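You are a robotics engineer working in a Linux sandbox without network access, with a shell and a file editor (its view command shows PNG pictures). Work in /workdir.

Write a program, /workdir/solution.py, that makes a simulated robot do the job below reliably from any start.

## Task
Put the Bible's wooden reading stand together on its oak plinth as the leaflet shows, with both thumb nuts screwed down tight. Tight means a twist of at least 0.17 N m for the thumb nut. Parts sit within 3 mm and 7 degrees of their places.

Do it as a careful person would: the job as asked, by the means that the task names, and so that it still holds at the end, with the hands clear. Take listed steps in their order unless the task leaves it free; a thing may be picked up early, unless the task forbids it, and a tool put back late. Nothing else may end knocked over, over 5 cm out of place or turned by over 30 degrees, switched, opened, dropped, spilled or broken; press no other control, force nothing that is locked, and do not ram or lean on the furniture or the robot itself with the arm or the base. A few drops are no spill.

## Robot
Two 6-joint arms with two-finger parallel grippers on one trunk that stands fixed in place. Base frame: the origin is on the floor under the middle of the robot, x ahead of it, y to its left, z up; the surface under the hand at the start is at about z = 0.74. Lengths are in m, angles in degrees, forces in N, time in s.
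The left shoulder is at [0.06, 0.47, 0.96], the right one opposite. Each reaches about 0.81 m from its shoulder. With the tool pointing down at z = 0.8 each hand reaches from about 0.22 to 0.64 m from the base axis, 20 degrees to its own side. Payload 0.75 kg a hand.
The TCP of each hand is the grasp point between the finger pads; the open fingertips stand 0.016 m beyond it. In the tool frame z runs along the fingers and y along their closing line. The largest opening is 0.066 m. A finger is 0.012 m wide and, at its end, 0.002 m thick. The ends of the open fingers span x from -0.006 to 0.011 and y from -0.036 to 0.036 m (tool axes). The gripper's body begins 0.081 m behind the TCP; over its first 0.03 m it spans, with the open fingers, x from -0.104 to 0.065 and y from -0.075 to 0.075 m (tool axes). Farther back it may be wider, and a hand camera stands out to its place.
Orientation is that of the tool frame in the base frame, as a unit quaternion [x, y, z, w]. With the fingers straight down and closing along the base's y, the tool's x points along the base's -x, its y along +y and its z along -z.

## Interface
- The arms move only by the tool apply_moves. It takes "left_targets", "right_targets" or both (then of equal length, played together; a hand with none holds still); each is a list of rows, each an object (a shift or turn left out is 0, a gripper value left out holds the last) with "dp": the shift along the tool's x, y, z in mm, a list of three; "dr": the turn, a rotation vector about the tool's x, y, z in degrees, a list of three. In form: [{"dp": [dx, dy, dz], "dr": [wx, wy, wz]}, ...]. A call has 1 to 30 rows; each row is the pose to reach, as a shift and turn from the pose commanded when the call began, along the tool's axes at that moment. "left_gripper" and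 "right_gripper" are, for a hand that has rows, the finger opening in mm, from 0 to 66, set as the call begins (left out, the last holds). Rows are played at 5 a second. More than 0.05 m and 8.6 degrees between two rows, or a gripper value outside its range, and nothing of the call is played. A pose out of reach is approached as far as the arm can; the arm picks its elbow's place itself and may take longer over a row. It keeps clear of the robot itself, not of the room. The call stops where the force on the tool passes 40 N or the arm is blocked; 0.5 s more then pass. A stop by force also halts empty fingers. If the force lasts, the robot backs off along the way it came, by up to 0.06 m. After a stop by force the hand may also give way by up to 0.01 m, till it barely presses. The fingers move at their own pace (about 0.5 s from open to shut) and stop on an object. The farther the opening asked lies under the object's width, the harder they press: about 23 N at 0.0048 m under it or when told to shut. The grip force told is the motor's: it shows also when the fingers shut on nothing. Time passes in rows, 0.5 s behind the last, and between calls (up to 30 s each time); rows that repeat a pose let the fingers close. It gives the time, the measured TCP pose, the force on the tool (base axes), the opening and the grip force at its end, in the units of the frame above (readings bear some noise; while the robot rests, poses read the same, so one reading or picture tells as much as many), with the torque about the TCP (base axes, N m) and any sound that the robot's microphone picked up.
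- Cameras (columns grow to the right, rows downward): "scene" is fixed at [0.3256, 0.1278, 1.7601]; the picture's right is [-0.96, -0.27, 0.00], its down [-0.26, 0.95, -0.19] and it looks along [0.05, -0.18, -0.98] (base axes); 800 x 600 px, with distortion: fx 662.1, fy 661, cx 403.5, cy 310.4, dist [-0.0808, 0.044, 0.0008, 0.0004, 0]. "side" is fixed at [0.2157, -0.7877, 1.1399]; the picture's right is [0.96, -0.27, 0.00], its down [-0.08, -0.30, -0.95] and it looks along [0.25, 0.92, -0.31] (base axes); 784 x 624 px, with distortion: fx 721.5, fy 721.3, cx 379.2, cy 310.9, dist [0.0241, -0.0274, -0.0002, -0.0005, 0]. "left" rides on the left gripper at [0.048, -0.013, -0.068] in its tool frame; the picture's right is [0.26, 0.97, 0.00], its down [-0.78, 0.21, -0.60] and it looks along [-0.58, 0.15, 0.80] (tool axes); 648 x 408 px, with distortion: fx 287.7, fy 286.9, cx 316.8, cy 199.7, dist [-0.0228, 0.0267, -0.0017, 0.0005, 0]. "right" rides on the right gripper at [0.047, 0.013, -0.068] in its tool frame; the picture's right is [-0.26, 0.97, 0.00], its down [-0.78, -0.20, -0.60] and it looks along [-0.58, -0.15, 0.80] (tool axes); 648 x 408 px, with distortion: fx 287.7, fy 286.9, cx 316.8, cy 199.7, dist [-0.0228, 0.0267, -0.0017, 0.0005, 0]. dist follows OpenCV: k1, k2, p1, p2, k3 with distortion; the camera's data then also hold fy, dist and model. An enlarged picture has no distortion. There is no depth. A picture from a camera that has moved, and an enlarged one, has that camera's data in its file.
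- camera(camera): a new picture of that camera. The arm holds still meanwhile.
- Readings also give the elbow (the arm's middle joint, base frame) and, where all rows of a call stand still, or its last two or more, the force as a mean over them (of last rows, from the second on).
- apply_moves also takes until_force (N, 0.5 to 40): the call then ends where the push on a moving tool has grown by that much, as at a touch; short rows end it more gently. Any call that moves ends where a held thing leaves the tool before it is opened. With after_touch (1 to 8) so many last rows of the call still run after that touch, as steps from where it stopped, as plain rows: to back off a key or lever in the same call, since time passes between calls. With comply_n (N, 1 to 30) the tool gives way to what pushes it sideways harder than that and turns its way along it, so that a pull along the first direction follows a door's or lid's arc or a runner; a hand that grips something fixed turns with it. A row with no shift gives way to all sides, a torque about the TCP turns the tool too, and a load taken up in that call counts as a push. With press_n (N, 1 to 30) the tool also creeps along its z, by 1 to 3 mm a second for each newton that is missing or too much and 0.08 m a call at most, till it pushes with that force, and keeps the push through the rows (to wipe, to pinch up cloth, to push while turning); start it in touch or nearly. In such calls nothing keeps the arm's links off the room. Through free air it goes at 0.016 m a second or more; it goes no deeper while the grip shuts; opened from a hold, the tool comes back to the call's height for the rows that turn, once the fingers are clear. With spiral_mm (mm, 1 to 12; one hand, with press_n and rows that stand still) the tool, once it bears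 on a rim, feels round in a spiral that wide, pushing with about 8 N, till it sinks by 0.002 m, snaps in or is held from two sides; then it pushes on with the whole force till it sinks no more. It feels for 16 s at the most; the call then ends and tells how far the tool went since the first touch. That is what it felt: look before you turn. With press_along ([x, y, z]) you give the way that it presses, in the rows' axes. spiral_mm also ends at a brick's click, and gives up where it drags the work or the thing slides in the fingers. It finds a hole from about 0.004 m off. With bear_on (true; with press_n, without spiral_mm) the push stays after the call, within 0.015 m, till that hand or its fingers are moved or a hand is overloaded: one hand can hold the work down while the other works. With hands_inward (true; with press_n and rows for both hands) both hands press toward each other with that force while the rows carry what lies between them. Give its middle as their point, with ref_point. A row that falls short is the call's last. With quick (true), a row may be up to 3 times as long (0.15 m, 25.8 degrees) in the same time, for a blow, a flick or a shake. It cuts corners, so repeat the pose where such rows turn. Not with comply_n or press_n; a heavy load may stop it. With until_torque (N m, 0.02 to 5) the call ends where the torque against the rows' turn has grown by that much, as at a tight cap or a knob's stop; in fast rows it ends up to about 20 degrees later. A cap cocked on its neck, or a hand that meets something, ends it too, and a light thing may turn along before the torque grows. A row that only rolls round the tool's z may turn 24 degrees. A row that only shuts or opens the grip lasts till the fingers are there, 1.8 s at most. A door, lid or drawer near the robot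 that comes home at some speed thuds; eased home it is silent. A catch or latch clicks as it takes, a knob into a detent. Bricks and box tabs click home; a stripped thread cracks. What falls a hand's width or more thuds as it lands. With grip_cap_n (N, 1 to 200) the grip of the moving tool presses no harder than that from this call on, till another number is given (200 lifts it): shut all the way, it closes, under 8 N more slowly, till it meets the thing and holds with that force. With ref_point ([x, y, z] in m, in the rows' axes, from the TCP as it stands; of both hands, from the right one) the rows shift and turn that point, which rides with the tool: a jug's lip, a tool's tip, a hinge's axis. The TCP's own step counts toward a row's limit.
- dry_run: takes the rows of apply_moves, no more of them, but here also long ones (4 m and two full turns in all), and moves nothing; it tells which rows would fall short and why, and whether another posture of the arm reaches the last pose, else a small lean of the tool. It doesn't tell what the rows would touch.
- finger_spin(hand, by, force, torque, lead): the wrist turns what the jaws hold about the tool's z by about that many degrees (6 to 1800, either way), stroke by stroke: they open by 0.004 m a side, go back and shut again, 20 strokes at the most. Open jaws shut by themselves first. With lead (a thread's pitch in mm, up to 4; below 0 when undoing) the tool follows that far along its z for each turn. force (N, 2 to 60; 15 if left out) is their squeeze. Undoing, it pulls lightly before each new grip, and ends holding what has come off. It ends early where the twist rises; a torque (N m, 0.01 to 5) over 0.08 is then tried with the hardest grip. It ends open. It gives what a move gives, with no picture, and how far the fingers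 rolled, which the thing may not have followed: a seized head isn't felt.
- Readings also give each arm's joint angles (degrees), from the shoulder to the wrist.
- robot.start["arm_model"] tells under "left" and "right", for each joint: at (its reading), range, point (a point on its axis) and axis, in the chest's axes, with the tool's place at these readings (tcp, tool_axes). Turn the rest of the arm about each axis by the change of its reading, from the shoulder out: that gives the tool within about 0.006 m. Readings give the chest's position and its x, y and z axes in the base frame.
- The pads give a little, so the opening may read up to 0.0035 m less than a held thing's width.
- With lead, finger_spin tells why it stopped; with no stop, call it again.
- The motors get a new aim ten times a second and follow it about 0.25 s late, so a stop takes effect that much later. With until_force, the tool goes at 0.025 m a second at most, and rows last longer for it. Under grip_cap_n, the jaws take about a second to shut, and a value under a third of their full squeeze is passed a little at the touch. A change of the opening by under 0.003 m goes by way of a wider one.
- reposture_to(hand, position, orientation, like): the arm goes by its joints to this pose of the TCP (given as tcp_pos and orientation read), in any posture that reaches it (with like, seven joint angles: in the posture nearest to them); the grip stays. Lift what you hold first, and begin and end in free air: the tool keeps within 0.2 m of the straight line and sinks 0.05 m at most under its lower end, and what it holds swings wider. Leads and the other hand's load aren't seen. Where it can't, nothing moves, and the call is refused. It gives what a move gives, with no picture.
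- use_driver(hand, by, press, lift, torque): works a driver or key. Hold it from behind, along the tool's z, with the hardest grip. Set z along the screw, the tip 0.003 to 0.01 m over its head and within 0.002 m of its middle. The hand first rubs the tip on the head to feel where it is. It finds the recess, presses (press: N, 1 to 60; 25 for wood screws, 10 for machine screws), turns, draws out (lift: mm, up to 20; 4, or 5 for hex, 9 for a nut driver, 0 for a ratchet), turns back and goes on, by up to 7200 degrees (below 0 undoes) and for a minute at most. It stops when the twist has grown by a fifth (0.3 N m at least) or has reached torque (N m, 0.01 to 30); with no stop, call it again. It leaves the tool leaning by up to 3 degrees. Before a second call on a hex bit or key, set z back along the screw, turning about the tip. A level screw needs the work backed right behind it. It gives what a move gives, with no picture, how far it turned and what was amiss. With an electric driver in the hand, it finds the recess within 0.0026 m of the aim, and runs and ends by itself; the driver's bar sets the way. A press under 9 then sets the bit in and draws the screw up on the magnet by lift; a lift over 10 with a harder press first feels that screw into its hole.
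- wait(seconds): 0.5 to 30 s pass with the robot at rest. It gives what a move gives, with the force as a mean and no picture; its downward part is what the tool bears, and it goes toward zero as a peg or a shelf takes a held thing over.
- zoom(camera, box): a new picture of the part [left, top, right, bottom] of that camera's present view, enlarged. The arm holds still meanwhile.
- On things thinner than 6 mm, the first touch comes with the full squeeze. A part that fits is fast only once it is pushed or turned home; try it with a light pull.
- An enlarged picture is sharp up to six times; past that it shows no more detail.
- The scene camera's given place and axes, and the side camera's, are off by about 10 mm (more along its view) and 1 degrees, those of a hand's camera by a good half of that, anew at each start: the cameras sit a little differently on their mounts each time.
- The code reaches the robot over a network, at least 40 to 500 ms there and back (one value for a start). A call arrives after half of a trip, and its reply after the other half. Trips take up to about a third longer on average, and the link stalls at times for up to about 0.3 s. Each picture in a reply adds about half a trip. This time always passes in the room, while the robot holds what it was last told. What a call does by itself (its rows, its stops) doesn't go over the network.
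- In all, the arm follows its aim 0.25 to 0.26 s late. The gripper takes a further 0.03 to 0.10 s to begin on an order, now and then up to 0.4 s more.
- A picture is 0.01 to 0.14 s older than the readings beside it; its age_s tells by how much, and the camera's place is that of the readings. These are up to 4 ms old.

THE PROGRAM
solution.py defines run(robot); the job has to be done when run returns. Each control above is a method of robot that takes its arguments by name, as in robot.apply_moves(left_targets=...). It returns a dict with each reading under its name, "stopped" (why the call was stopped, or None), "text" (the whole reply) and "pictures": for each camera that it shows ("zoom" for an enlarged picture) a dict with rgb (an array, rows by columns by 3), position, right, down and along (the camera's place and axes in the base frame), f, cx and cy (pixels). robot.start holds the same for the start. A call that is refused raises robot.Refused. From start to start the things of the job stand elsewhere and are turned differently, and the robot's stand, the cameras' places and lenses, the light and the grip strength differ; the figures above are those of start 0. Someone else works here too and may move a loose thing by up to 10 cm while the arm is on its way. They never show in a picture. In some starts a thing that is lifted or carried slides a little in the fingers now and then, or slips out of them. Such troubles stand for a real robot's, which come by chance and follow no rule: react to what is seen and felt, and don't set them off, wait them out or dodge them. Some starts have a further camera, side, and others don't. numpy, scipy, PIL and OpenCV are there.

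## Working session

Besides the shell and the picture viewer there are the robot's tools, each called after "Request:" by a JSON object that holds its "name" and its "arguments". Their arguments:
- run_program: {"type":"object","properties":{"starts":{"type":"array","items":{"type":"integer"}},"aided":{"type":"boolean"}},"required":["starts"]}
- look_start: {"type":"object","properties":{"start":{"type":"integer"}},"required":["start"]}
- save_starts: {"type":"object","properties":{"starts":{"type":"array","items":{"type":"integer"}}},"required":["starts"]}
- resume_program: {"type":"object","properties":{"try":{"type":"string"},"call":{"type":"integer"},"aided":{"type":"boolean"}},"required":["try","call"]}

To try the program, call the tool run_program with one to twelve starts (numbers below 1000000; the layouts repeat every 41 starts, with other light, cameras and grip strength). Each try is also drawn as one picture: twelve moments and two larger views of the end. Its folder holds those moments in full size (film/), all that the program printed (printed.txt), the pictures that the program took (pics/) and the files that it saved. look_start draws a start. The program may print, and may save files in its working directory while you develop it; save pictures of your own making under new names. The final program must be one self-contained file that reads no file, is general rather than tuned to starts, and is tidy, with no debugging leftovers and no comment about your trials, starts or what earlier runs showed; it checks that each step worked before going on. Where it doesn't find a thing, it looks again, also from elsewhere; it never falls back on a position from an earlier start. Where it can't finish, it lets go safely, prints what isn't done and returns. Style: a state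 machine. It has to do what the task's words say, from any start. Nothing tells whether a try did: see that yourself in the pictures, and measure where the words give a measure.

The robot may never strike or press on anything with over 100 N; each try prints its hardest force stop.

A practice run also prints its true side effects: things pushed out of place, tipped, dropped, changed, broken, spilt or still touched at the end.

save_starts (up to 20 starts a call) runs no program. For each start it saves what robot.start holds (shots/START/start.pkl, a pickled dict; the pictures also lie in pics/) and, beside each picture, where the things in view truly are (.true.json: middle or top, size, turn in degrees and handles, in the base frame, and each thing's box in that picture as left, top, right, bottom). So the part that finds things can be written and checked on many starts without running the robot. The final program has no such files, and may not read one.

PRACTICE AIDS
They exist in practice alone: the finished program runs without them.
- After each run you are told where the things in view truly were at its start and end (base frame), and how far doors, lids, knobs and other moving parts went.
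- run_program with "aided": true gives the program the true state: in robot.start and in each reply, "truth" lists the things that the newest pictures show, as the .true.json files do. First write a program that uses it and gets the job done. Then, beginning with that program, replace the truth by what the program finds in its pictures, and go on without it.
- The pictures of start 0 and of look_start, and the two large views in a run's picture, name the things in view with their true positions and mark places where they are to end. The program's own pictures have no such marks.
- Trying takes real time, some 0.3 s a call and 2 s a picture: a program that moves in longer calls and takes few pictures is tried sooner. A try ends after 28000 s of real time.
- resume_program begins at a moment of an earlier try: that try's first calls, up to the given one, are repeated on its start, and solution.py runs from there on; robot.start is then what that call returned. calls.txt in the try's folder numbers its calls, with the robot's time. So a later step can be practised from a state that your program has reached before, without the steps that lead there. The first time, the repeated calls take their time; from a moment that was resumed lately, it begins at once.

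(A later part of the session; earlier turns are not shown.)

```bash
cd /workdir; cat src/d_fit.py src/e_arm.py
```

```text
# ----------------------------------------------- fitting shapes to pictures

class Slack:
    """What is unknown about a pose: shifts along and turns round three axes at a pivot."""

    def __init__(self, pivot, millimetres, degrees, axes=np.eye(3)):
        self.pivot, self.axes = np.array(pivot, float), axes
        self.scale = np.diag(np.r_[np.ones(3) * millimetres * MM, np.ones(3) * degrees * DEG])
        self.value, self.doubt = np.zeros(6), np.eye(6)

    def motion(self):
        step = self.scale @ self.value
        rotation = turn(self.axes @ step[3:])
        return frame(rotation, self.pivot + self.axes @ step[:3] - rotation @ self.pivot)

    def effect(self, points, gradients):
        """How the measures with these gradients at these points change with each unknown."""
        arms = points - carry(self.motion(), self.pivot)
        return np.hstack([gradients @ self.axes, np.cross(arms, gradients) @ self.axes]) @ self.scale


class Placed:
    """Something with a guessed pose, moved by its slacks from the first to the last."""

    def __init__(self, guess, slacks=()):
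        self.guess, self.slacks = guess, list(slacks)

    @property
    def pose(self):
        pose = self.guess
        for slack in self.slacks:
            pose = slack.motion() @ pose
        return pose


class Body(Placed):
    """A shape in the room. One that is not measured only hides others."""

    def __init__(self, shape, guess, slacks=(), measured=True, margin=0.0):
        super().__init__(guess, slacks)
        self.shape, self.measured, self.margin = shape, measured, margin
        self.support, self.seen = 0.0, 0.0


def camera_pose(picture):
    axes = np.array([picture["right"], picture["down"], picture["along"]], float).T
    return frame(turn(turn_vector(axes)), picture["position"])


class View(Placed):
    """A picture, with the pose that its camera is thought to have."""

    def __init__(self, picture, guess=None, slacks=(), mat=None):
        super().__init__(camera_pose(picture) if guess is None else guess, slacks)
        self.mat = mat
        self.focal = np.array([picture["f"], picture.get("fy", picture["f"])], float)
        self.centre = np.array([picture["cx"], picture["cy"]], float)
        self.distortion = np.array(picture.get("dist", np.zeros(5)), float)
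        self.rgb = cv2.GaussianBlur(np.asarray(picture["rgb"], np.float32), (0, 0), 0.6)
        self.size = np.array(self.rgb.shape[1::-1])

    def pixels(self, local):
        """Pixels of points given in the camera's frame; far off for those out of its field."""
        depth = np.maximum(local[..., 2], 1e-4)
        x, y = local[..., 0] / depth, local[..., 1] / depth
        k1, k2, p1, p2, k3 = self.distortion
        r2 = np.minimum(x * x + y * y, 2.5)
        radial = 1 + r2 * (k1 + r2 * (k2 + r2 * k3))
        bent = np.stack([x * radial + 2 * p1 * x * y + p2 * (r2 + 2 * x * x),
                         y * radial + 2 * p2 * x * y + p1 * (r2 + 2 * y * y)], -1)
        return np.clip(bent * self.focal + self.centre, -1e4, 1e4)

    def project(self, points):
        return self.pixels(carry(inverse(self.pose), points))

    def inside(self, pixels, border=3):
        return np.all((pixels >= border) & (pixels <= self.size - 1 - border), axis=-1)

    def sample(self, pixels):
        pixels = pixels.astype(np.float32)
        return cv2.remap(self.rgb, pixels[..., 0], pixels[..., 1], cv2.INTER_LINEAR,
                         borderMode=cv2.BORDER_REPLICATE)

    def read(self, image, points, outside):
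        """The values of an image of this view at points in the room."""
        pixels = self.project(points)
        u, v = np.moveaxis(np.clip(pixels.round().astype(int), 0, self.size - 1), -1, 0)
        return np.where(self.inside(pixels, 0), image[v, u], outside)

    def covered(self, bodies, border=0):
        """Where the picture shows these bodies."""
        mask = np.zeros(self.size[::-1], np.uint8)
        for body in bodies:
            placing = inverse(self.pose) @ body.pose
            for *_, corners in body.shape.solids:
                local = carry(placing, corners)
                if local[:, 2].max() > 0.005:
                    cv2.fillConvexPoly(mask, cv2.convexHull(self.pixels(local).round().astype(np.int32)), 1)
        return grown(mask, border) > 0

    def mat_tone(self):
        """The mat's colour: the least red of the large areas on the table."""
        xs, ys = np.meshgrid(np.arange(0.3, 0.7, 0.004), np.arange(-0.6, 0.4, 0.004))
        pixels = self.project(np.stack([xs, ys, np.full_like(xs, TABLE)], -1))
        tone = tones(self.sample(pixels))[self.inside(pixels)]
        tone = tone[tone[:, 2] > np.percentile(tone[:, 2], 75) - 0.6]
        middle = np.median(tone[tone[:, 0] <= np.percentile(tone[:, 0], 20)], axis=0)
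        for _ in range(5):
            spread = np.linalg.norm((tone - middle)[:, :2], axis=1)
            middle = np.median(tone[spread <= max(0.04, np.percentile(spread, 5))], axis=0)
        return middle

    def materials(self):
        """Each pixel's material, by its hue round the grey point beside the mat's colour."""
        tone = tones(self.rgb) - self.mat
        red, yellow = tone[..., 0] - 0.12, tone[..., 1] + 0.045
        hue, strength = np.arctan2(yellow, red) / DEG, np.hypot(red, yellow)
        grey = np.where(tone[..., 2] > -0.4, WHITE, BLACK)
        return np.select([strength < 0.06, (hue > 112) | (hue < -165), strength < np.where(grey == BLACK, 0.13, 0.08),
                          hue > 67, hue > 43, hue > -20], [grey, MAT, grey, BRASS, OAK, WALNUT], grey)

    def colour_match(self, body, others):
        """The share of a body's picture that has its colour."""
        eye = self.pose[:3, 3]
        points = carry(body.pose, body.shape.skin(4 * MM))[::1 + len(body.shape.skin(4 * MM)) // 400]
        points = points[cast(eye, points, others)[0] > 1]
        found = self.read(self.materials, points, -1)
        return float(np.sum(found == body.shape.material) / (np.sum(found >= 0) + 1e-9))


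def grown(image, radius):
    return cv2.dilate(image, cv2.getStructuringElement(cv2.MORPH_ELLIPSE, (2 * radius + 1,) * 2))


def tones(rgb):
    """Colours as (log red/green, log green/blue, log brightness)."""
    logs = np.log(rgb + 8)
    return np.stack([logs[..., 0] - logs[..., 1], logs[..., 1] - logs[..., 2],
                     np.log(rgb.mean(-1) + 8)], -1)


def cast(eye, targets, bodies, shrink=0.0):
    """For rays from eye through targets: the first hit's range (1 at the target), material, normal."""
    reach = np.full(len(targets), np.inf)
    material = np.full(len(targets), MAT)
    normal = np.zeros((len(targets), 3))
    for body in bodies:
        pose = body.pose
        origin = carry(inverse(pose), eye)
        rays = (targets - eye) @ pose[:3, :3]
        ways = unit(rays)
        for planes, middle, radius, stuff, _ in body.shape.solids:
            offset = middle - origin
            near = np.flatnonzero(offset @ offset - (ways @ offset) ** 2 < (radius + body.margin) ** 2)
            if not len(near):
                continue
            slopes = rays[near] @ planes[:, :3].T + 1e-12
            ranges = -(planes[:, :3] @ origin + planes[:, 3] + shrink - body.margin) / slopes
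            entries = np.where(slopes < 0, ranges, -np.inf)
            entry = entries.max(1)
            hit = (entry < np.where(slopes > 0, ranges, np.inf).min(1)) & (entry > 0) & (entry < reach[near])
            reach[near[hit]], material[near[hit]] = entry[hit], stuff
            normal[near[hit]] = planes[entries[hit].argmax(1), :3] @ pose[:3, :3].T
    return reach, material, normal


class Edges:
    """The model edges that a view should show, and the picture's edges near each of them."""

    CHOICES = 4

    def __init__(self, view, bodies, slacks, radius):
        self.view = view
        camera = view.pose
        eye = camera[:3, 3]
        parts = []
        for index, body in enumerate(bodies):
            if body.measured:
                pose = body.pose
                points, tangents, pits = body.shape.edges(carry(inverse(pose), eye))
                parts.append(np.hstack([carry(pose, points), tangents @ pose[:3, :3].T,
                                        pits @ pose[:3, :3].T, np.full((len(points), 1), index)]))
        table = np.vstack(parts + [np.zeros((0, 10))])
        table = table[view.inside(view.project(table[:, :3]))]
        table = table[cast(eye, table[:, :3], bodies, 0.25 * MM)[0] > 1]
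        points, tangents, pits = table[:, :3], table[:, 3:6], table[:, 6:9]
        distance = np.linalg.norm(points - eye, axis=1)
        outward = np.cross(unit(points - eye), tangents)
        squareness = np.linalg.norm(outward, axis=1)
        outward = unit(outward)
        aside = outward * np.maximum(0.7 * MM, 1.5 * distance / view.focal[0])[:, None]
        far_a, stuff_a, normal_a = cast(eye, points - aside, bodies)
        far_b, stuff_b, normal_b = cast(eye, points + aside, bodies)

        contrast = COLOURS[stuff_b] - COLOURS[stuff_a]
        differ = stuff_a != stuff_b
        pit = np.sum(pits * outward, 1)
        is_pit = ~differ & (np.abs(pit) > 0.15) & (stuff_a != MAT)
        gap = np.abs(np.minimum(far_a, 9) - np.minimum(far_b, 9)) * distance
        crease = ~differ & (stuff_a != MAT) & ((np.sum(normal_a * normal_b, 1) < 0.75) | (gap > 15 * MM))
        contrast[is_pit] = np.outer(-np.sign(pit[is_pit]), (0, 0, 0.3))
        weight = np.select([differ, is_pit, crease], [1.0, 0.6, 0.4]) * np.clip(squareness * 1.5, 0, 1)
        own = np.array([body.shape.material for body in bodies])[table[:, 9].astype(int)]
        weight[((stuff_a == BLACK) | (stuff_b == BLACK)) != (own == BLACK)] = 0
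        weight[(own == BLACK) & ~differ] = 0
        weight[np.minimum(far_a, far_b) < 1 - 8 * MM / distance] = 0

        keep = weight > 0.1
        points, tangents, outward = points[keep], tangents[keep], outward[keep]
        self.points, self.weight, self.contrast = points, weight[keep], contrast[keep]
        self.owner = table[keep, 9].astype(int)
        self.pixels = view.project(points)
        self.along = unit(view.project(points + 1e-4 * tangents) - self.pixels)
        self.normal = self.along[:, ::-1] * (1, -1)
        growth = np.sum((view.project(points + 1e-4 * outward) - self.pixels) * self.normal, 1) / 1e-4
        self.normal *= np.sign(growth)[:, None]
        gradients = outward * np.abs(growth)[:, None]
        self.jacobian = np.zeros((len(points), 6 * len(slacks)))
        for k, slack in enumerate(slacks):
            sign = np.array([(slack in body.slacks) - (slack in view.slacks) for body in bodies])
            self.jacobian[:, 6 * k:6 * k + 6] = slack.effect(points, gradients) * sign[self.owner, None]
        self.offsets, self.strengths = self.search(radius)

    def search(self, radius):
        if not len(self.points):
            return np.zeros((0, self.CHOICES)), np.zeros((0, self.CHOICES))
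        steps = np.arange(-radius - 3, radius + 4)
        line = self.pixels[:, None] + steps[:, None] * self.normal[:, None]
        rgb = sum(self.view.sample(line + t * self.along[:, None]) for t in (-2, -1, 0, 1, 2)) / 5
        tone = tones(rgb)
        slope = np.linalg.norm(rgb[:, 2:] - rgb[:, :-2], axis=2)
        before, here, after = slope[:, 1:-3], slope[:, 2:-2], slope[:, 3:-1]
        peak = (here >= before) & (here > after) & self.view.inside(line[:, 3:-3])
        refined = steps[3:-3] + 0.5 * (before - after) / np.minimum(before - 2 * here + after, -1e-6)
        change = (tone[:, 6:] + tone[:, 5:-1] - tone[:, :-6] - tone[:, 1:-5]) / 2
        sharp = tone[:, 4:-2, 2] - tone[:, 2:-4, 2]
        trust = np.where(np.abs(self.contrast[:, 2:]) > 0.7, (1, 1, 0.3), (1, 1, 0.08))
        template = self.contrast * trust
        match = np.einsum("nsc,nc->ns", change, template) / (np.sum(template * self.contrast, 1) + 1e-9)[:, None]
        coloured = np.abs(self.contrast[:, :2]).sum(1) > 0
        shading = np.where(self.contrast[:, 2:] == 0, np.abs(sharp), sharp * np.sign(self.contrast[:, 2:]))
        strength = np.where(coloured[:, None], np.minimum(match * 1.6, 1) * np.minimum(here / 14, 1),
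                            (shading - 0.03) / 0.14)
        strength = np.clip(strength, 0, 1) * peak
        rank = strength * (0.7 + 0.3 * here / (here.max(1, keepdims=True) + 1e-9))
        best = np.argsort(-rank * (1 - 0.3 * np.abs(steps[3:-3]) / radius), axis=1)[:, :self.CHOICES]
        return np.take_along_axis(refined * peak, best, 1), np.take_along_axis(rank, best, 1)


def settle(jacobian, weight, offsets, strengths, values, starts, widths):
    """Pulls each start to the nearest pose at which model and picture edges meet; gives the best."""
    size = len(values)
    steps = starts - values
    for width in widths:
        misses = offsets - (steps @ jacobian.T)[:, :, None]
        votes = strengths * np.exp(-0.5 * np.minimum((misses / width) ** 2, 40))
        total = votes.sum(2)
        miss = (votes * misses).sum(2) / total.clip(1e-9)
        trust = weight * total / (total + 0.2) / (2 * width ** 2)
        information = (jacobian.T * trust[:, None]) @ jacobian + np.eye(size)
        pull = (trust * miss) @ jacobian - (values + steps)
        steps = steps + np.linalg.solve(information, pull[:, :, None])[:, :, 0]
    misses = offsets - (steps @ jacobian.T)[:, :, None]
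    agreement = (strengths * np.exp(-0.5 * np.minimum((misses / max(1.5, widths[-1])) ** 2, 40))).max(2)
    best = np.argmax(agreement @ weight - 0.7 * np.sum((values + steps) ** 2, 1))
    return values + steps[best], agreement[best], information[best]


def fit(sights, radius=30):
    """Moves the slacks of (view, bodies) pairs till the shapes lie on the pictures' edges.

    Each body is left with how much of its edges was in sight (seen) and the share
    of those that the pictures bear out (support).
    """
    bodies = list(dict.fromkeys(body for _, shown in sights for body in shown))
    slacks = list(dict.fromkeys(s for placed in [view for view, _ in sights] + bodies for s in placed.slacks))
    random = np.random.default_rng(1)
    for reach in [r for r in (radius, radius // 2) if r > 8] + [8, 4]:
        found = [Edges(view, shown, slacks, reach) for view, shown in sights]
        jacobian, weight, offsets, strengths = (
            np.concatenate([getattr(edges, name) for edges in found])
            for name in ("jacobian", "weight", "offsets", "strengths"))
        values = np.concatenate([slack.value for slack in slacks])
        starts = values[None]
        if reach > 8 and len(weight):
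            scatter = random.normal(size=(15, len(values)))
            moved = np.sqrt(np.mean((scatter @ jacobian.T) ** 2))
            starts = np.vstack([starts, values + scatter * min(1.2, 0.45 * reach / (moved + 1e-9))])
        widths = np.geomspace(reach / 3.5, max(0.9, reach / 14), 9)
        values, agreement, information = settle(jacobian, weight, offsets, strengths, values, starts, widths)
        doubt = np.linalg.inv(information)
        for k, slack in enumerate(slacks):
            own = slice(6 * k, 6 * k + 6)
            slack.value, slack.doubt = values[own], doubt[own, own]
    owners = np.array([bodies.index(shown[k]) for edges, (_, shown) in zip(found, sights) for k in edges.owner])
    for index, body in enumerate(bodies):
        mine = owners == index
        body.seen = float(weight[mine].sum())
        body.support = float(agreement[mine] @ weight[mine]) / (body.seen + 1e-9)


# -------------------------------------------------------------------- arms

UPPER_ARM, UPPER_BEND, FOREARM, HAND = 0.3059, 11.31 * DEG, 0.3, 0.2
LOWEST = np.array([-175, -104, 2, -175, -105, -175]) * DEG
HIGHEST = np.array([175, 70, 178, 175, 126, 175]) * DEG
# How far each soft joint hangs from its command, and how far friction holds it back.
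SAG = np.array([0, 0.6, -0.3, -0.1, 0.9, 0]) * DEG
PLAY = np.array([0.1, 0.7, 0.25, 0.1, 0.15, 0.1]) * DEG
# How large the errors of the six joint readings and of the arm's place may be.
ERROR_SIZES = np.r_[np.array([1.2, 0.7, 0.7, 3.5, 1.5, 1.5]) * DEG, np.array([13, 13, 7]) * MM]
DOWN = np.diag([-1.0, 1.0, -1.0])
WIDE = 0.066


def about_y(angle):
    c, s = np.cos(angle), np.sin(angle)
    return np.array([[c, 0, s], [0, 1, 0], [-s, 0, c]])


def about_z(angle):
    c, s = np.cos(angle), np.sin(angle)
    return np.array([[c, -s, 0], [s, c, 0], [0, 0, 1]])


class Arm:
    """One arm. Its poses are true ones: the readings less the errors that its camera has shown."""

    def __init__(self, robot, name):
        self.robot, self.name = robot, name
        self.side = 1 if name == "left" else -1
        self.shoulder = np.array([0.06, 0.47 * self.side, 0.96])
        self.mount = nominal_mount(self.side)
        self.errors, self.doubt = np.zeros(9), np.diag(ERROR_SIZES ** 2)
        self.residue = np.eye(4)
        self.mat, self.grasp = None, None
        self.rest = frame(DOWN, (0.32, 0.58 * self.side, 1.03))
        self.take(robot.start)
        self.forget_command()

    def take(self, reply):
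        self.reply = reply
        rotation = Rotation.from_quat(reply[self.name + "_orientation"]).as_matrix()
        self.read = frame(rotation, reply[self.name + "_tcp_pos"])
        self.opening = reply[self.name + "_opening"]
        told = np.delete(reply[self.name + "_joint angles"], 2) * DEG
        self.joints = told + wrap(self.solve(self.read, np.sign(told[4]))[0] - told)

    def forget_command(self):
        self.command, self.trend = self.joints - SAG, np.zeros(6)

    @property
    def pose(self):
        return self.pose_at(self.joints)

    def modelled(self, joints, errors):
        return shift(*errors[6:]) @ self.links(joints + errors[:6])[2]

    def pose_at(self, joints):
        return self.modelled(joints, self.errors) @ self.residue

    def reach(self, pose):
        """The joint readings for a true pose, and how much of the arm's length is to spare."""
        joints, spare = self.solve(shift(*-self.errors[6:]) @ pose @ inverse(self.residue))
        return joints - self.errors[:6], spare

    def joints_for(self, pose):
        return self.reach(pose)[0]

    def sensitivity(self):
        here = self.modelled(self.joints, self.errors)
        return np.array([difference(self.modelled(self.joints, self.errors + 1e-5 * step), here)
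                         for step in np.eye(9)]).T / 1e-5

    def slack(self):
        """What is unknown about the hand's true pose."""
        sensitivity = self.sensitivity()
        slack = Slack(self.pose[:3, 3], 1.2, 0.35)
        slack.scale = np.linalg.cholesky(sensitivity @ self.doubt @ sensitivity.T + slack.scale ** 2)
        return slack

    def learn(self, slack):
        """Takes in where a picture has shown the hand to be."""
        seen = slack.motion() @ self.pose
        expected = slack.scale @ slack.scale.T
        gain = self.doubt @ self.sensitivity().T @ np.linalg.inv(expected)
        self.errors = self.errors + gain @ difference(seen, self.modelled(self.joints, self.errors))
        self.doubt = self.doubt - gain @ (expected - slack.scale @ slack.doubt @ slack.scale.T) @ gain.T
        self.doubt += 0.004 * np.diag(ERROR_SIZES ** 2)
        self.residue = inverse(self.modelled(self.joints, self.errors)) @ seen

    def links(self, joints):
        """Elbow, wrist and the tool's read pose at these joint angles."""
        waist, shoulder, elbow, roll, pitch, tool = joints
        base = about_z(-self.side * waist)
        elbow_at = self.shoulder + UPPER_ARM * base @ about_y(shoulder + UPPER_BEND)[:, 2]
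        rotation = base @ about_y(shoulder + elbow)
        wrist_at = elbow_at + FOREARM * rotation[:, 2]
        rotation = rotation @ about_z(-self.side * roll) @ about_y(pitch) @ about_z(-self.side * tool)
        return elbow_at, wrist_at, frame(rotation, wrist_at + HAND * rotation[:, 2])

    def bodies(self, slacks=(), margin=3 * MM):
        """The arm as bodies that hide things; the fingers come first."""
        elbow, wrist, _ = self.links(self.joints + self.errors[:6])
        bodies = [Body(finger_shape(self.opening), self.pose, slacks, False, margin),
                  Body(PALM, self.pose, slacks, False, 3 * margin)]
        for a, b in ((self.shoulder, elbow), (elbow, wrist)):
            axes = np.array([*across(unit(b - a)), unit(b - a)]).T
            bodies.append(Body(LINK, frame(axes, a + self.errors[6:]), measured=False))
        return bodies

    def solve(self, read, bend=1):
        """The joint angles for a read pose, and how much of the arm's length is to spare."""
        wrist = read[:3, 3] - HAND * read[:3, 2] - self.shoulder
        cosine = (wrist @ wrist - UPPER_ARM ** 2 - FOREARM ** 2) / (2 * UPPER_ARM * FOREARM)
        elbow = np.arccos(np.clip(cosine, -1, 1))
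        upper = np.arctan2(np.hypot(*wrist[:2]), wrist[2]) - np.arctan2(
            FOREARM * np.sin(elbow), UPPER_ARM + FOREARM * np.cos(elbow))
        rest = (about_z(heading(wrist)) @ about_y(upper + elbow)).T @ read[:3, :3]
        joints = np.array([-self.side * heading(wrist), upper - UPPER_BEND, elbow + UPPER_BEND,
                           -self.side * np.arctan2(bend * rest[1, 2], bend * rest[0, 2]),
                           bend * np.arccos(np.clip(rest[2, 2], -1, 1)),
                           -self.side * np.arctan2(bend * rest[2, 1], -bend * rest[2, 0])])
        return joints, UPPER_ARM + FOREARM - length(wrist)

    def rows(self, commands):
        back = inverse(self.links(self.command)[2])
        steps = [back @ self.links(command)[2] for command in commands]
        return [{"dp": (step[:3, 3] / MM).tolist(), "dr": (turn_vector(step[:3, :3]) / DEG).tolist()}
                for step in steps]

    def play(self, path, learn=0.6, opening=None, **options):
        """Runs through up to 30 sets of joint angles, leading each joint by its friction."""
        commands, last = [], self.joints
        for joints in path:
            self.trend = np.clip(self.trend + (joints - last) / (0.15 * DEG), -1, 1)
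            commands.append(joints - SAG + self.trend * PLAY)
            last = joints
        if opening is not None:
            options[self.name + "_gripper"] = float(np.clip(opening / MM, 0, 66))
        reply = self.robot.apply_moves(**{self.name + "_targets": self.rows(commands)}, **options)
        self.take(reply)
        if reply["stopped"]:
            self.forget_command()
        else:
            self.command = commands[-1] - learn * np.clip(last - self.joints, -DEG, DEG)
        return reply["stopped"]

    def follow(self, path, pace=1.0, **options):
        """Goes through sets of joint angles in rows of a fitting size; tells why it was stopped."""
        rows, last = [], self.joints
        for joints in path:
            probes = [self.links(last + share * (joints - last))[2] for share in np.linspace(0, 1, 9)]
            size = max(max(d / 0.032, a / (6.5 * DEG)) for d, a in map(apart, probes, probes[1:]))
            count = max(1, int(np.ceil(8 * size / pace)))
            rows += [last + (joints - last) * (k + 1) / count for k in range(count)]
            last = joints
        rows.append(last)
        for k in range(0, len(rows), 30):
            stopped = self.play(rows[k:k + 30], learn=0.4 if k + 30 >= len(rows) else 0, **options)
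            if stopped:
                return stopped
        return None

    def straight(self, pose):
        distance, angle = apart(self.pose, pose)
        count = max(1, int(np.ceil(max(distance / 0.015, angle / (5 * DEG)))))
        return [self.joints_for(between(self.pose, pose, (k + 1) / count)) for k in range(count)]

    def move(self, pose, pace=0.5, **options):
        return self.follow(self.straight(pose), pace, **options)

    def grip(self, opening, **options):
        options[self.name + "_gripper"] = float(np.clip(opening / MM, 0, 66))
        self.take(self.robot.apply_moves(**{self.name + "_targets": [{}, {}]}, **options))

    def roll(self, angle, sink=0.0, **options):
        """Turns the last joint alone to an angle while sinking along the fingers; tells why it was stopped."""
        twist = -self.side * (angle - self.command[5])
        count = max(1, int(np.ceil(abs(twist) / (23 * DEG))))
        rows = [{"dp": [0, 0, sink / MM * k / count], "dr": [0, 0, twist / DEG * k / count]} for k in range(1, count + 1)]
        reply = self.robot.apply_moves(**{self.name + "_targets": rows}, **options)
        self.take(reply)
        if reply["stopped"]:
            self.forget_command()
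        else:
            self.command = np.r_[self.solve(self.links(self.command)[2] @ shift(z=sink))[0][:5], angle]
        return reply["stopped"]

    def feel_in(self, newtons, millimetres):
        """Presses straight down and feels round in a spiral till the load sinks in."""
        self.take(self.robot.apply_moves(**{self.name + "_targets": [{}, {}]}, press_n=newtons, spiral_mm=millimetres,
                                         press_along=(-self.pose[2, :3]).tolist()))
        self.forget_command()

    @property
    def twist(self):
        """The torque with which the hand turns something clockwise round its fingers."""
        return -float(self.read[:3, 2] @ self.reply[self.name + "_wrist_torque"])

    def picture(self):
        """A picture of the hand's camera, whose place also tells where the arm has crept to."""
        picture = self.robot.camera(camera=self.name)["pictures"][self.name]
        self.read = camera_pose(picture) @ inverse(nominal_mount(self.side))
        self.joints = self.joints + wrap(self.solve(self.read, np.sign(self.joints[4]))[0] - self.joints)
        return picture
```

```bash
cd /workdir; cat src/f_world.py src/g_find.py
```

```text
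# ------------------------------------------------------------------- world

ON_TABLE = ((3, 3, 0), (0, 0, 1.5))
IN_SEAT = ((1.5, 1.5, 0.5), (1, 1, 1))
IN_HAND = ((2.5, 0.5, 2.5), (1, 3.5, 1))
ASKEW = ((4, 4, 4), (4, 4, 4))


class Thing:
    """A thing on the table, or carried by a hand or by another thing."""

    def __init__(self, kind, pose):
        self.kind, self.shape = kind, kind.shape
        self.carrier, self.local, self.freedom = None, pose, ON_TABLE
        self.support, self.seen, self.colour = 0.0, 0.0, 0.0

    @property
    def pose(self):
        return self.local if self.carrier is None else self.carrier.pose @ self.local

    @property
    def shown(self):
        """Whether the last look bore it out."""
        return self.seen > 6 and self.support > 0.45 and self.colour > 0.3

    def put(self, pose):
        self.local = pose if self.carrier is None else inverse(self.carrier.pose) @ pose

    def attach(self, carrier, freedom):
        """From now on it moves with the carrier, and is that unsure (mm, degrees) along the carrier's axes."""
        pose = self.pose
        self.carrier, self.freedom = carrier, freedom
        self.put(pose)

    def slack(self, widen=1):
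        millimetres, degrees = np.array(self.freedom) * widen
        if self.carrier is None:
            return Slack(self.pose[:3, 3], millimetres, degrees)
        pivot = carry(self.carrier.pose, (0, 0, 0.008)) if isinstance(self.carrier, Arm) else self.pose[:3, 3]
        return Slack(pivot, millimetres, degrees, self.carrier.pose[:3, :3])

    def points(self, spacing=2 * MM):
        return carry(self.pose, self.shape.skin(spacing))


class World:
    """The arms and the things, kept in step with what the cameras show."""

    def __init__(self, robot):
        self.robot = robot
        self.arms = self.left, self.right = Arm(robot, "left"), Arm(robot, "right")
        self.things, self.clutter = [], Clutter()
        self.scene, self.scene_error, self.scene_known = None, np.eye(4), False

    def other(self, arm):
        return self.left if arm is self.right else self.right

    def all(self, kind):
        return [thing for thing in self.things if thing.kind is kind]

    def missing(self, kind):
        return max(0, NEEDED[kind] - len(self.all(kind)))

    def add(self, kind, pose):
        self.things.append(Thing(kind, pose))
        return self.things[-1]

    def load(self, arm):
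        return next((thing for thing in self.things if thing.carrier is arm), None)

    def riders(self, holder):
        return [thing for thing in self.things if thing.carrier is holder]

    def scene_view(self):
        picture = self.robot.camera(camera="scene")["pictures"]["scene"]
        self.scene = View(picture, self.scene_error @ camera_pose(picture))
        self.scene.mat = self.scene.mat_tone()
        return self.scene

    def close_view(self, point, half):
        """An enlarged picture of the scene camera round a point, if that is in its field."""
        size, middle = self.scene.size, self.scene.project(point)
        if not self.scene.inside(middle):
            return None
        halves = size / size.min() * half * self.scene.focal[0] / length(point - self.scene.pose[:3, 3])
        halves = np.clip(halves, size / 12, size / 2)
        middle = np.clip(middle, halves, size - halves)
        box = [int(value) for value in (*(middle - halves), *(middle + halves))]
        picture = self.robot.zoom(camera="scene", box=box)["pictures"]["zoom"]
        return View(picture, self.scene_error @ camera_pose(picture), mat=self.scene.mat)

    def hand_view(self, arm):
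        picture = arm.picture()
        return View(picture, arm.pose @ arm.mount, mat=arm.mat)

    def hiding(self, arm=None, slacks=None):
        """The parts of both arms that may hide things from a hand's camera or from the scene camera."""
        bodies = []
        for each in self.arms:
            chain = slacks[each] if slacks else ()
            bodies += each.bodies(chain, 1.2 * MM)[:1] if each is arm else each.bodies(chain)
        return bodies

    def calibrate(self, arm):
        """Finds the hand camera's place on its mount from the outlines of the fingers."""
        pictures = []
        for opening in (0.02, WIDE):
            arm.grip(opening)
            pictures.append((arm.picture(), finger_shape(arm.opening)))
        arm.mat = View(pictures[-1][0]).mat_tone()
        mount = nominal_mount(arm.side)
        for start in [ORIGIN] + [sign * 1.5 * axis for axis in np.eye(3) for sign in (1, -1)]:
            slack = Slack(mount[:3, 3], np.array([4.5, 3.5, 6.5]), 0.5)
            slack.value[:3] = start
            sights = [(View(picture, mount, [slack]), [Body(shape, np.eye(4))]) for picture, shape in pictures]
            fit(sights, 60)
            if min(bodies[0].support for _, bodies in sights) > 0.7:
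                arm.mount = sights[0][0].pose
                return True
        return False

    def calibrate_scene(self, anchors):
        """Finds the scene camera's height and lean from things that are known to lie on the table."""
        views = [self.close_view(thing.pose[:3, 3], 0.16) for thing in anchors]
        error = Slack(self.scene.pose[:3, 3], np.array([8, 8, 14]), np.array([0.8, 0.8, 0.1]))
        slacks = {thing: [Slack(thing.pose[:3, 3], np.array([20, 20, 0]), np.array([0, 0, 2]))]
                  for thing in self.things if thing.carrier is None}
        bodies = {thing: Body(thing.shape, thing.pose, slacks[thing.carrier or thing]) for thing in self.things}
        for view in views:
            view.slacks = [error]
        fit([(view, list(bodies.values()) + self.hiding()) for view in views], 12)
        self.scene_known = all(bodies[thing].support > 0.5 for thing in anchors)
        if self.scene_known:
            self.scene_error = error.motion() @ self.scene_error
            self.scene.guess = error.motion() @ self.scene.guess
            for thing in slacks:
                thing.put(bodies[thing].pose)

    def look(self, arm, target=None, above=False, radius=24):
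        """Corrects the hand and all that its camera shows; tells whether the target was borne out.

        With above, the scene camera's picture of the target is taken in too; with no arm, that camera alone.
        """
        views = [self.hand_view(arm) if arm else self.scene_view()]
        if above and self.scene_known:
            views += filter(None, [self.close_view(target.pose[:3, 3], 0.17)])
        needed = [thing for thing in (target, arm and self.load(arm)) if thing]
        for widen in (1, 3):
            slacks, bodies = self.match(arm, views, radius * widen ** 0.7, dict.fromkeys(needed, widen))
            if all(thing.shown or thing.seen < 6 for thing in needed):
                break
        shown = [thing for thing in bodies if thing.shown]
        if arm and sum(thing.seen for thing in shown if thing.carrier is not arm) > 25:
            for each in self.arms:
                if each is arm or self.load(each) in shown:
                    each.learn(slacks[each][0])
        for thing in shown:
            thing.local = thing.local @ inverse(bodies[thing].guess) @ slacks[thing][0].motion() @ bodies[thing].guess
        self.view = views[0]
        return target is None or target.shown

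    def match(self, arm, views, radius, widened):
        """Fits all things that are near to the views, and once more without those that do not fit."""
        eye = views[0].pose[:3, 3]
        near = [thing for thing in self.things if any(
            view.inside(view.project(thing.points(10 * MM)), -10).any() for view in views)]
        doubted = [thing for thing in near if thing not in widened
                   and np.linalg.norm(thing.points(10 * MM) - eye, axis=1).min() > 0.16 + 1.3 * (eye[2] - TABLE)]
        for thing in self.things:
            thing.support = thing.seen = thing.colour = 0.0
        for _ in range(2):
            slacks = {None: [], **{each: [each.slack()] for each in self.arms}}
            for thing in sorted(self.things, key=lambda thing: isinstance(thing.carrier, Thing)):
                slacks[thing] = [thing.slack(widened.get(thing, 1))] + slacks[thing.carrier]
            bodies = {thing: Body(thing.shape, thing.pose, slacks[thing], thing not in doubted) for thing in near}
            views[0].slacks = slacks[arm]
            sights = [(view, list(bodies.values()) + self.hiding(arm if view is views[0] else None, slacks))
                      for view in views]
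            fit(sights, int(radius))
            measured = [thing for thing in near if thing not in doubted]
            for thing in measured:
                body = bodies[thing]
                thing.support, thing.seen = body.support, body.seen
                thing.colour = max(view.colour_match(body, [b for b in shown if b is not body]) for view, shown in sights)
            wrong = [thing for thing in measured if thing.seen > 12 and not thing.shown and thing not in widened]
            if not wrong:
                break
            doubted += wrong
        self.sights = sights
        return slacks, bodies


# ---------------------------------------------------------- finding things

WORK_MIDDLE, WORK_HALVES = np.array([0.46, -0.08]), np.array([0.28, 0.5])


def sightings(view, known, shape, rest, load, middle, halves, level):
    """Poses at which the picture, laid flat on the table, shows the shape's outline in its colour."""
    skin = carry(rest, shape.skin())
    size = np.linalg.norm(skin[:, :2], axis=1).max()
    step = np.clip(size / 12, 1.2 * MM, 3 * MM)
    border, ring = int(size / step) + 5, int(round(6 * MM / step))
    counts = (halves / step).astype(int) + border
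    xs, ys = np.meshgrid(*(m + step * np.arange(-n, n + 1) for m, n in zip(middle, counts)), indexing="ij")
    ground = np.stack([xs, ys, np.full_like(xs, level + 0.6 * skin[:, 2].max())], -1)
    credit = np.select([view.covered(known, 1) | (view.materials == BLACK), view.materials == shape.material,
                        np.isin(view.materials, [each.material for each in load])], [0.3, 1.0, 0.55], 0.0)
    flat = view.read(credit, ground, 0.3).astype(np.float32)
    best, yaws = np.zeros_like(flat), np.zeros_like(flat)
    for yaw in np.arange(0, 2 * np.pi if shape is SIDE else np.pi, 4 * DEG) if size > 0.02 else [0]:
        outline = np.zeros((2 * border + 1,) * 2, np.uint8)
        outline[tuple((carry(spin(EZ, yaw), skin)[:, :2] / step).round().astype(int).T + border)] = 1
        outline = cv2.morphologyEx(outline, cv2.MORPH_CLOSE, np.ones((3, 3), np.uint8))
        around = grown(outline, ring) - outline
        score = cv2.filter2D(flat, -1, (outline / outline.sum() - around / around.sum()).astype(np.float32))
        yaws[score > best], best = yaw, np.maximum(score, best)
    best, found = best[border:-border, border:-border], []
    xs, ys, yaws = (grid[border:-border, border:-border] for grid in (xs, ys, yaws))
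    while best.max() > 0.33 and len(found) < 6:
        k = np.unravel_index(best.argmax(), best.shape)
        found.append((float(best[k]), flat_pose(xs[k], ys[k], level, yaws[k])))
        offsets = carry(inverse(found[-1][1]), np.stack([xs, ys, xs], -1))[..., :2]
        best[np.all(np.abs(offsets) < np.abs(skin[:, :2]).max(0) + 4 * MM, axis=-1)] = 0
    return found


def has_bore(view, pose):
    """Whether a nut at this pose shows a dark hole, which a cap or a lid does not."""
    top = carry(pose, (0, 0, 7.5 * MM)) + 7.5 * MM * EZ
    angles = np.arange(12) * np.pi / 6
    out = np.stack([np.cos(angles), np.sin(angles), 0 * angles], -1) * MM
    light = tones(view.rgb)[..., 2]
    hole, face = (view.read(light, top + radius * out, 0) for radius in (1.8, 6))
    return np.median(face) - np.percentile(hole, 20) > 0.2


class Finder:
    """Looks for things in a view, and adds those that its edges and colours bear out to the world."""

    def __init__(self, world, view, arm=None):
        self.world, self.view, self.arm = world, view, arm

    def known(self):
        return [Body(thing.shape, thing.pose, measured=False) for thing in self.world.things] + self.world.hiding(self.arm)

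    def nearer(self, point, shape):
        half = max(0.05, 1.2 * np.ptp(shape.skin(), axis=0).max() / 2)
        return self.view if self.arm else self.world.close_view(point, half) or self.view

    def rate(self, view, shape, pose, freedom, seats=()):
        """Fits a shape to the view, with what its seats seem to hold; gives a mark and the pose."""
        slack, others = Slack(pose[:3, 3], *np.array(freedom)), self.known()
        seated = [Body(each, pose @ seat, [slack], margin=0) for each, seat in seats]
        bodies = [Body(shape, pose, [slack])] + [body for body in seated if view.colour_match(body, others) > 0.25]
        radius = 12 * MM * view.focal[0] / length(pose[:3, 3] - view.pose[:3, 3])
        fit([(view, bodies + others)], int(np.clip(radius, 10, 40)))
        support = sum(body.seen * body.support for body in bodies) / (sum(body.seen for body in bodies) + 4)
        colour = view.colour_match(bodies[0], bodies[1:] + others)
        if colour < 0.4 or (shape is NUT and not has_bore(view, bodies[0].pose)):
            return 0.0, pose
        return support + 0.04 * sum(body.support > 0.5 for body in bodies[1:]), bodies[0].pose

    def find(self, kind, seats=(), middle=WORK_MIDDLE, halves=WORK_HALVES, level=TABLE, freedom=((5, 5, 0), (0, 0, 4))):
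        """The poses at which the view shows things of a kind that are not known yet, the likeliest first."""
        options = [option for rest in kind.rests for option in sightings(
            self.view, self.known(), kind.shape, rest, [each for each, _ in seats], middle, halves, level)]
        ways = {plinth_kind: turns(EZ, 2), block_kind: turns(EZ, 2), peg_kind: turns(EZ, 2),
                cradle_kind: turns(EZ, 4)[:2]}.get(kind, [np.eye(4)])
        tried = []
        for _, flat in sorted(options, key=lambda option: 0.5 * length(option[1][:2, 3] - middle) - option[0]):
            if any(distance < 12 * MM and angle < 10 * DEG for distance, angle in (apart(flat, each) for each in tried)):
                continue
            tried.append(flat)
            view = self.nearer(flat[:3, 3], kind.shape)
            mark, pose = max((self.rate(view, kind.shape, flat @ way @ rest, freedom, seats)
                              for rest in kind.rests for way in ways), key=lambda rated: rated[0])
            if mark > 0.56:
                yield pose

    def fill(self, holder):
        """Adds what stands in the seats of the block or the cradle."""
        world, view = self.world, self.nearer(holder.pose[:3, 3] + 0.03 * EZ, RAIL)
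        for kind, seat in holder.kind.seats:
            taken = any(apart(thing.pose, holder.pose @ seat)[0] < 15 * MM for thing in world.all(kind))
            if world.missing(kind) and not taken:
                mark, pose = self.rate(view, kind.shape, holder.pose @ seat, ((2.5, 2.5, 0), (0, 0, 1)))
                if mark > 0.4:
                    world.add(kind, pose).attach(holder, IN_SEAT)

    def take_stock(self):
        """Finds all that is still missing, as far as this view shows it."""
        world = self.world
        for kind in (plinth_kind, block_kind, cradle_kind):
            if not world.all(kind):
                for pose in itertools.islice(self.find(kind, [(each.shape, seat) for each, seat in kind.seats]), 1):
                    world.add(kind, pose)
            for holder in world.all(kind):
                if any(world.missing(each) for each, _ in kind.seats):
                    self.fill(holder)
        for kind in NEEDED:
            if kind is not plinth_kind:
                for pose in itertools.islice(self.find(kind), world.missing(kind)):
                    world.add(kind, pose)


# ------------------------------------------------------------- free space

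CELL = 2 * MM
MAP_CORNER, MAP_SIZE = np.array([0.08, -0.9]), np.array([440, 840])
CELL_PLACES = np.stack(np.meshgrid(*(corner + CELL * np.arange(count) for corner, count in zip(MAP_CORNER, MAP_SIZE)),
                                   indexing="ij"), -1)


def cells(points):
    return tuple(np.clip(np.round((points[..., :2] - MAP_CORNER) / CELL).astype(int), 0, MAP_SIZE - 1).T)


def footprint(points, margin):
    mask = np.zeros(MAP_SIZE, np.uint8)
    mask[cells(points)] = 1
    return grown(mask, int(margin / CELL)) > 0


class Clutter:
    """Everything on the table that is not part of the job, as what is left where no view shows the mat."""

    LEVELS = np.arange(0.002, 0.25, 0.01)

    def __init__(self):
        self.filled = np.ones((len(self.LEVELS), *(MAP_SIZE // 2)), bool)
        self.floor, self.heights = np.zeros(MAP_SIZE, bool), np.zeros(MAP_SIZE, np.float32)

    def carve(self, view, things, hiding):
        eye = view.pose[:3, 3]
        known = view.covered([Body(thing.shape, thing.pose) for thing in things], 3)
        free = ((view.materials == MAT) | known) & ~view.covered(hiding, 2)
        free = cv2.erode(cv2.medianBlur(free.astype(np.uint8), 5), np.ones((2, 2), np.uint8)) > 0
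        places = CELL_PLACES[::2, ::2]
        for filled, level in zip(self.filled, self.LEVELS):
            points = np.c_[places[filled], np.full(filled.sum(), TABLE + level)]
            steep = eye[2] - points[:, 2] > 0.45 * np.linalg.norm(points[:, :2] - eye[:2], axis=1)
            filled[filled] = ~(view.read(free, points, False) & steep)
        blocked = cv2.morphologyEx(self.filled[0].astype(np.uint8), cv2.MORPH_OPEN, np.ones((3, 3), np.uint8))
        heights = np.minimum(0.01 * (1 + np.cumprod(self.filled, axis=0).sum(0)),
                             0.1 + 2 * CELL * cv2.distanceTransform(blocked, cv2.DIST_L2, 3)) * blocked
        heights[:int(np.median(np.argmin(blocked, axis=0)[blocked.min(0) == 0])) + 4] = 0
        self.floor = np.kron(blocked == 0, np.ones((2, 2), bool))
        self.heights = np.kron(heights, np.ones((2, 2))).astype(np.float32)
```

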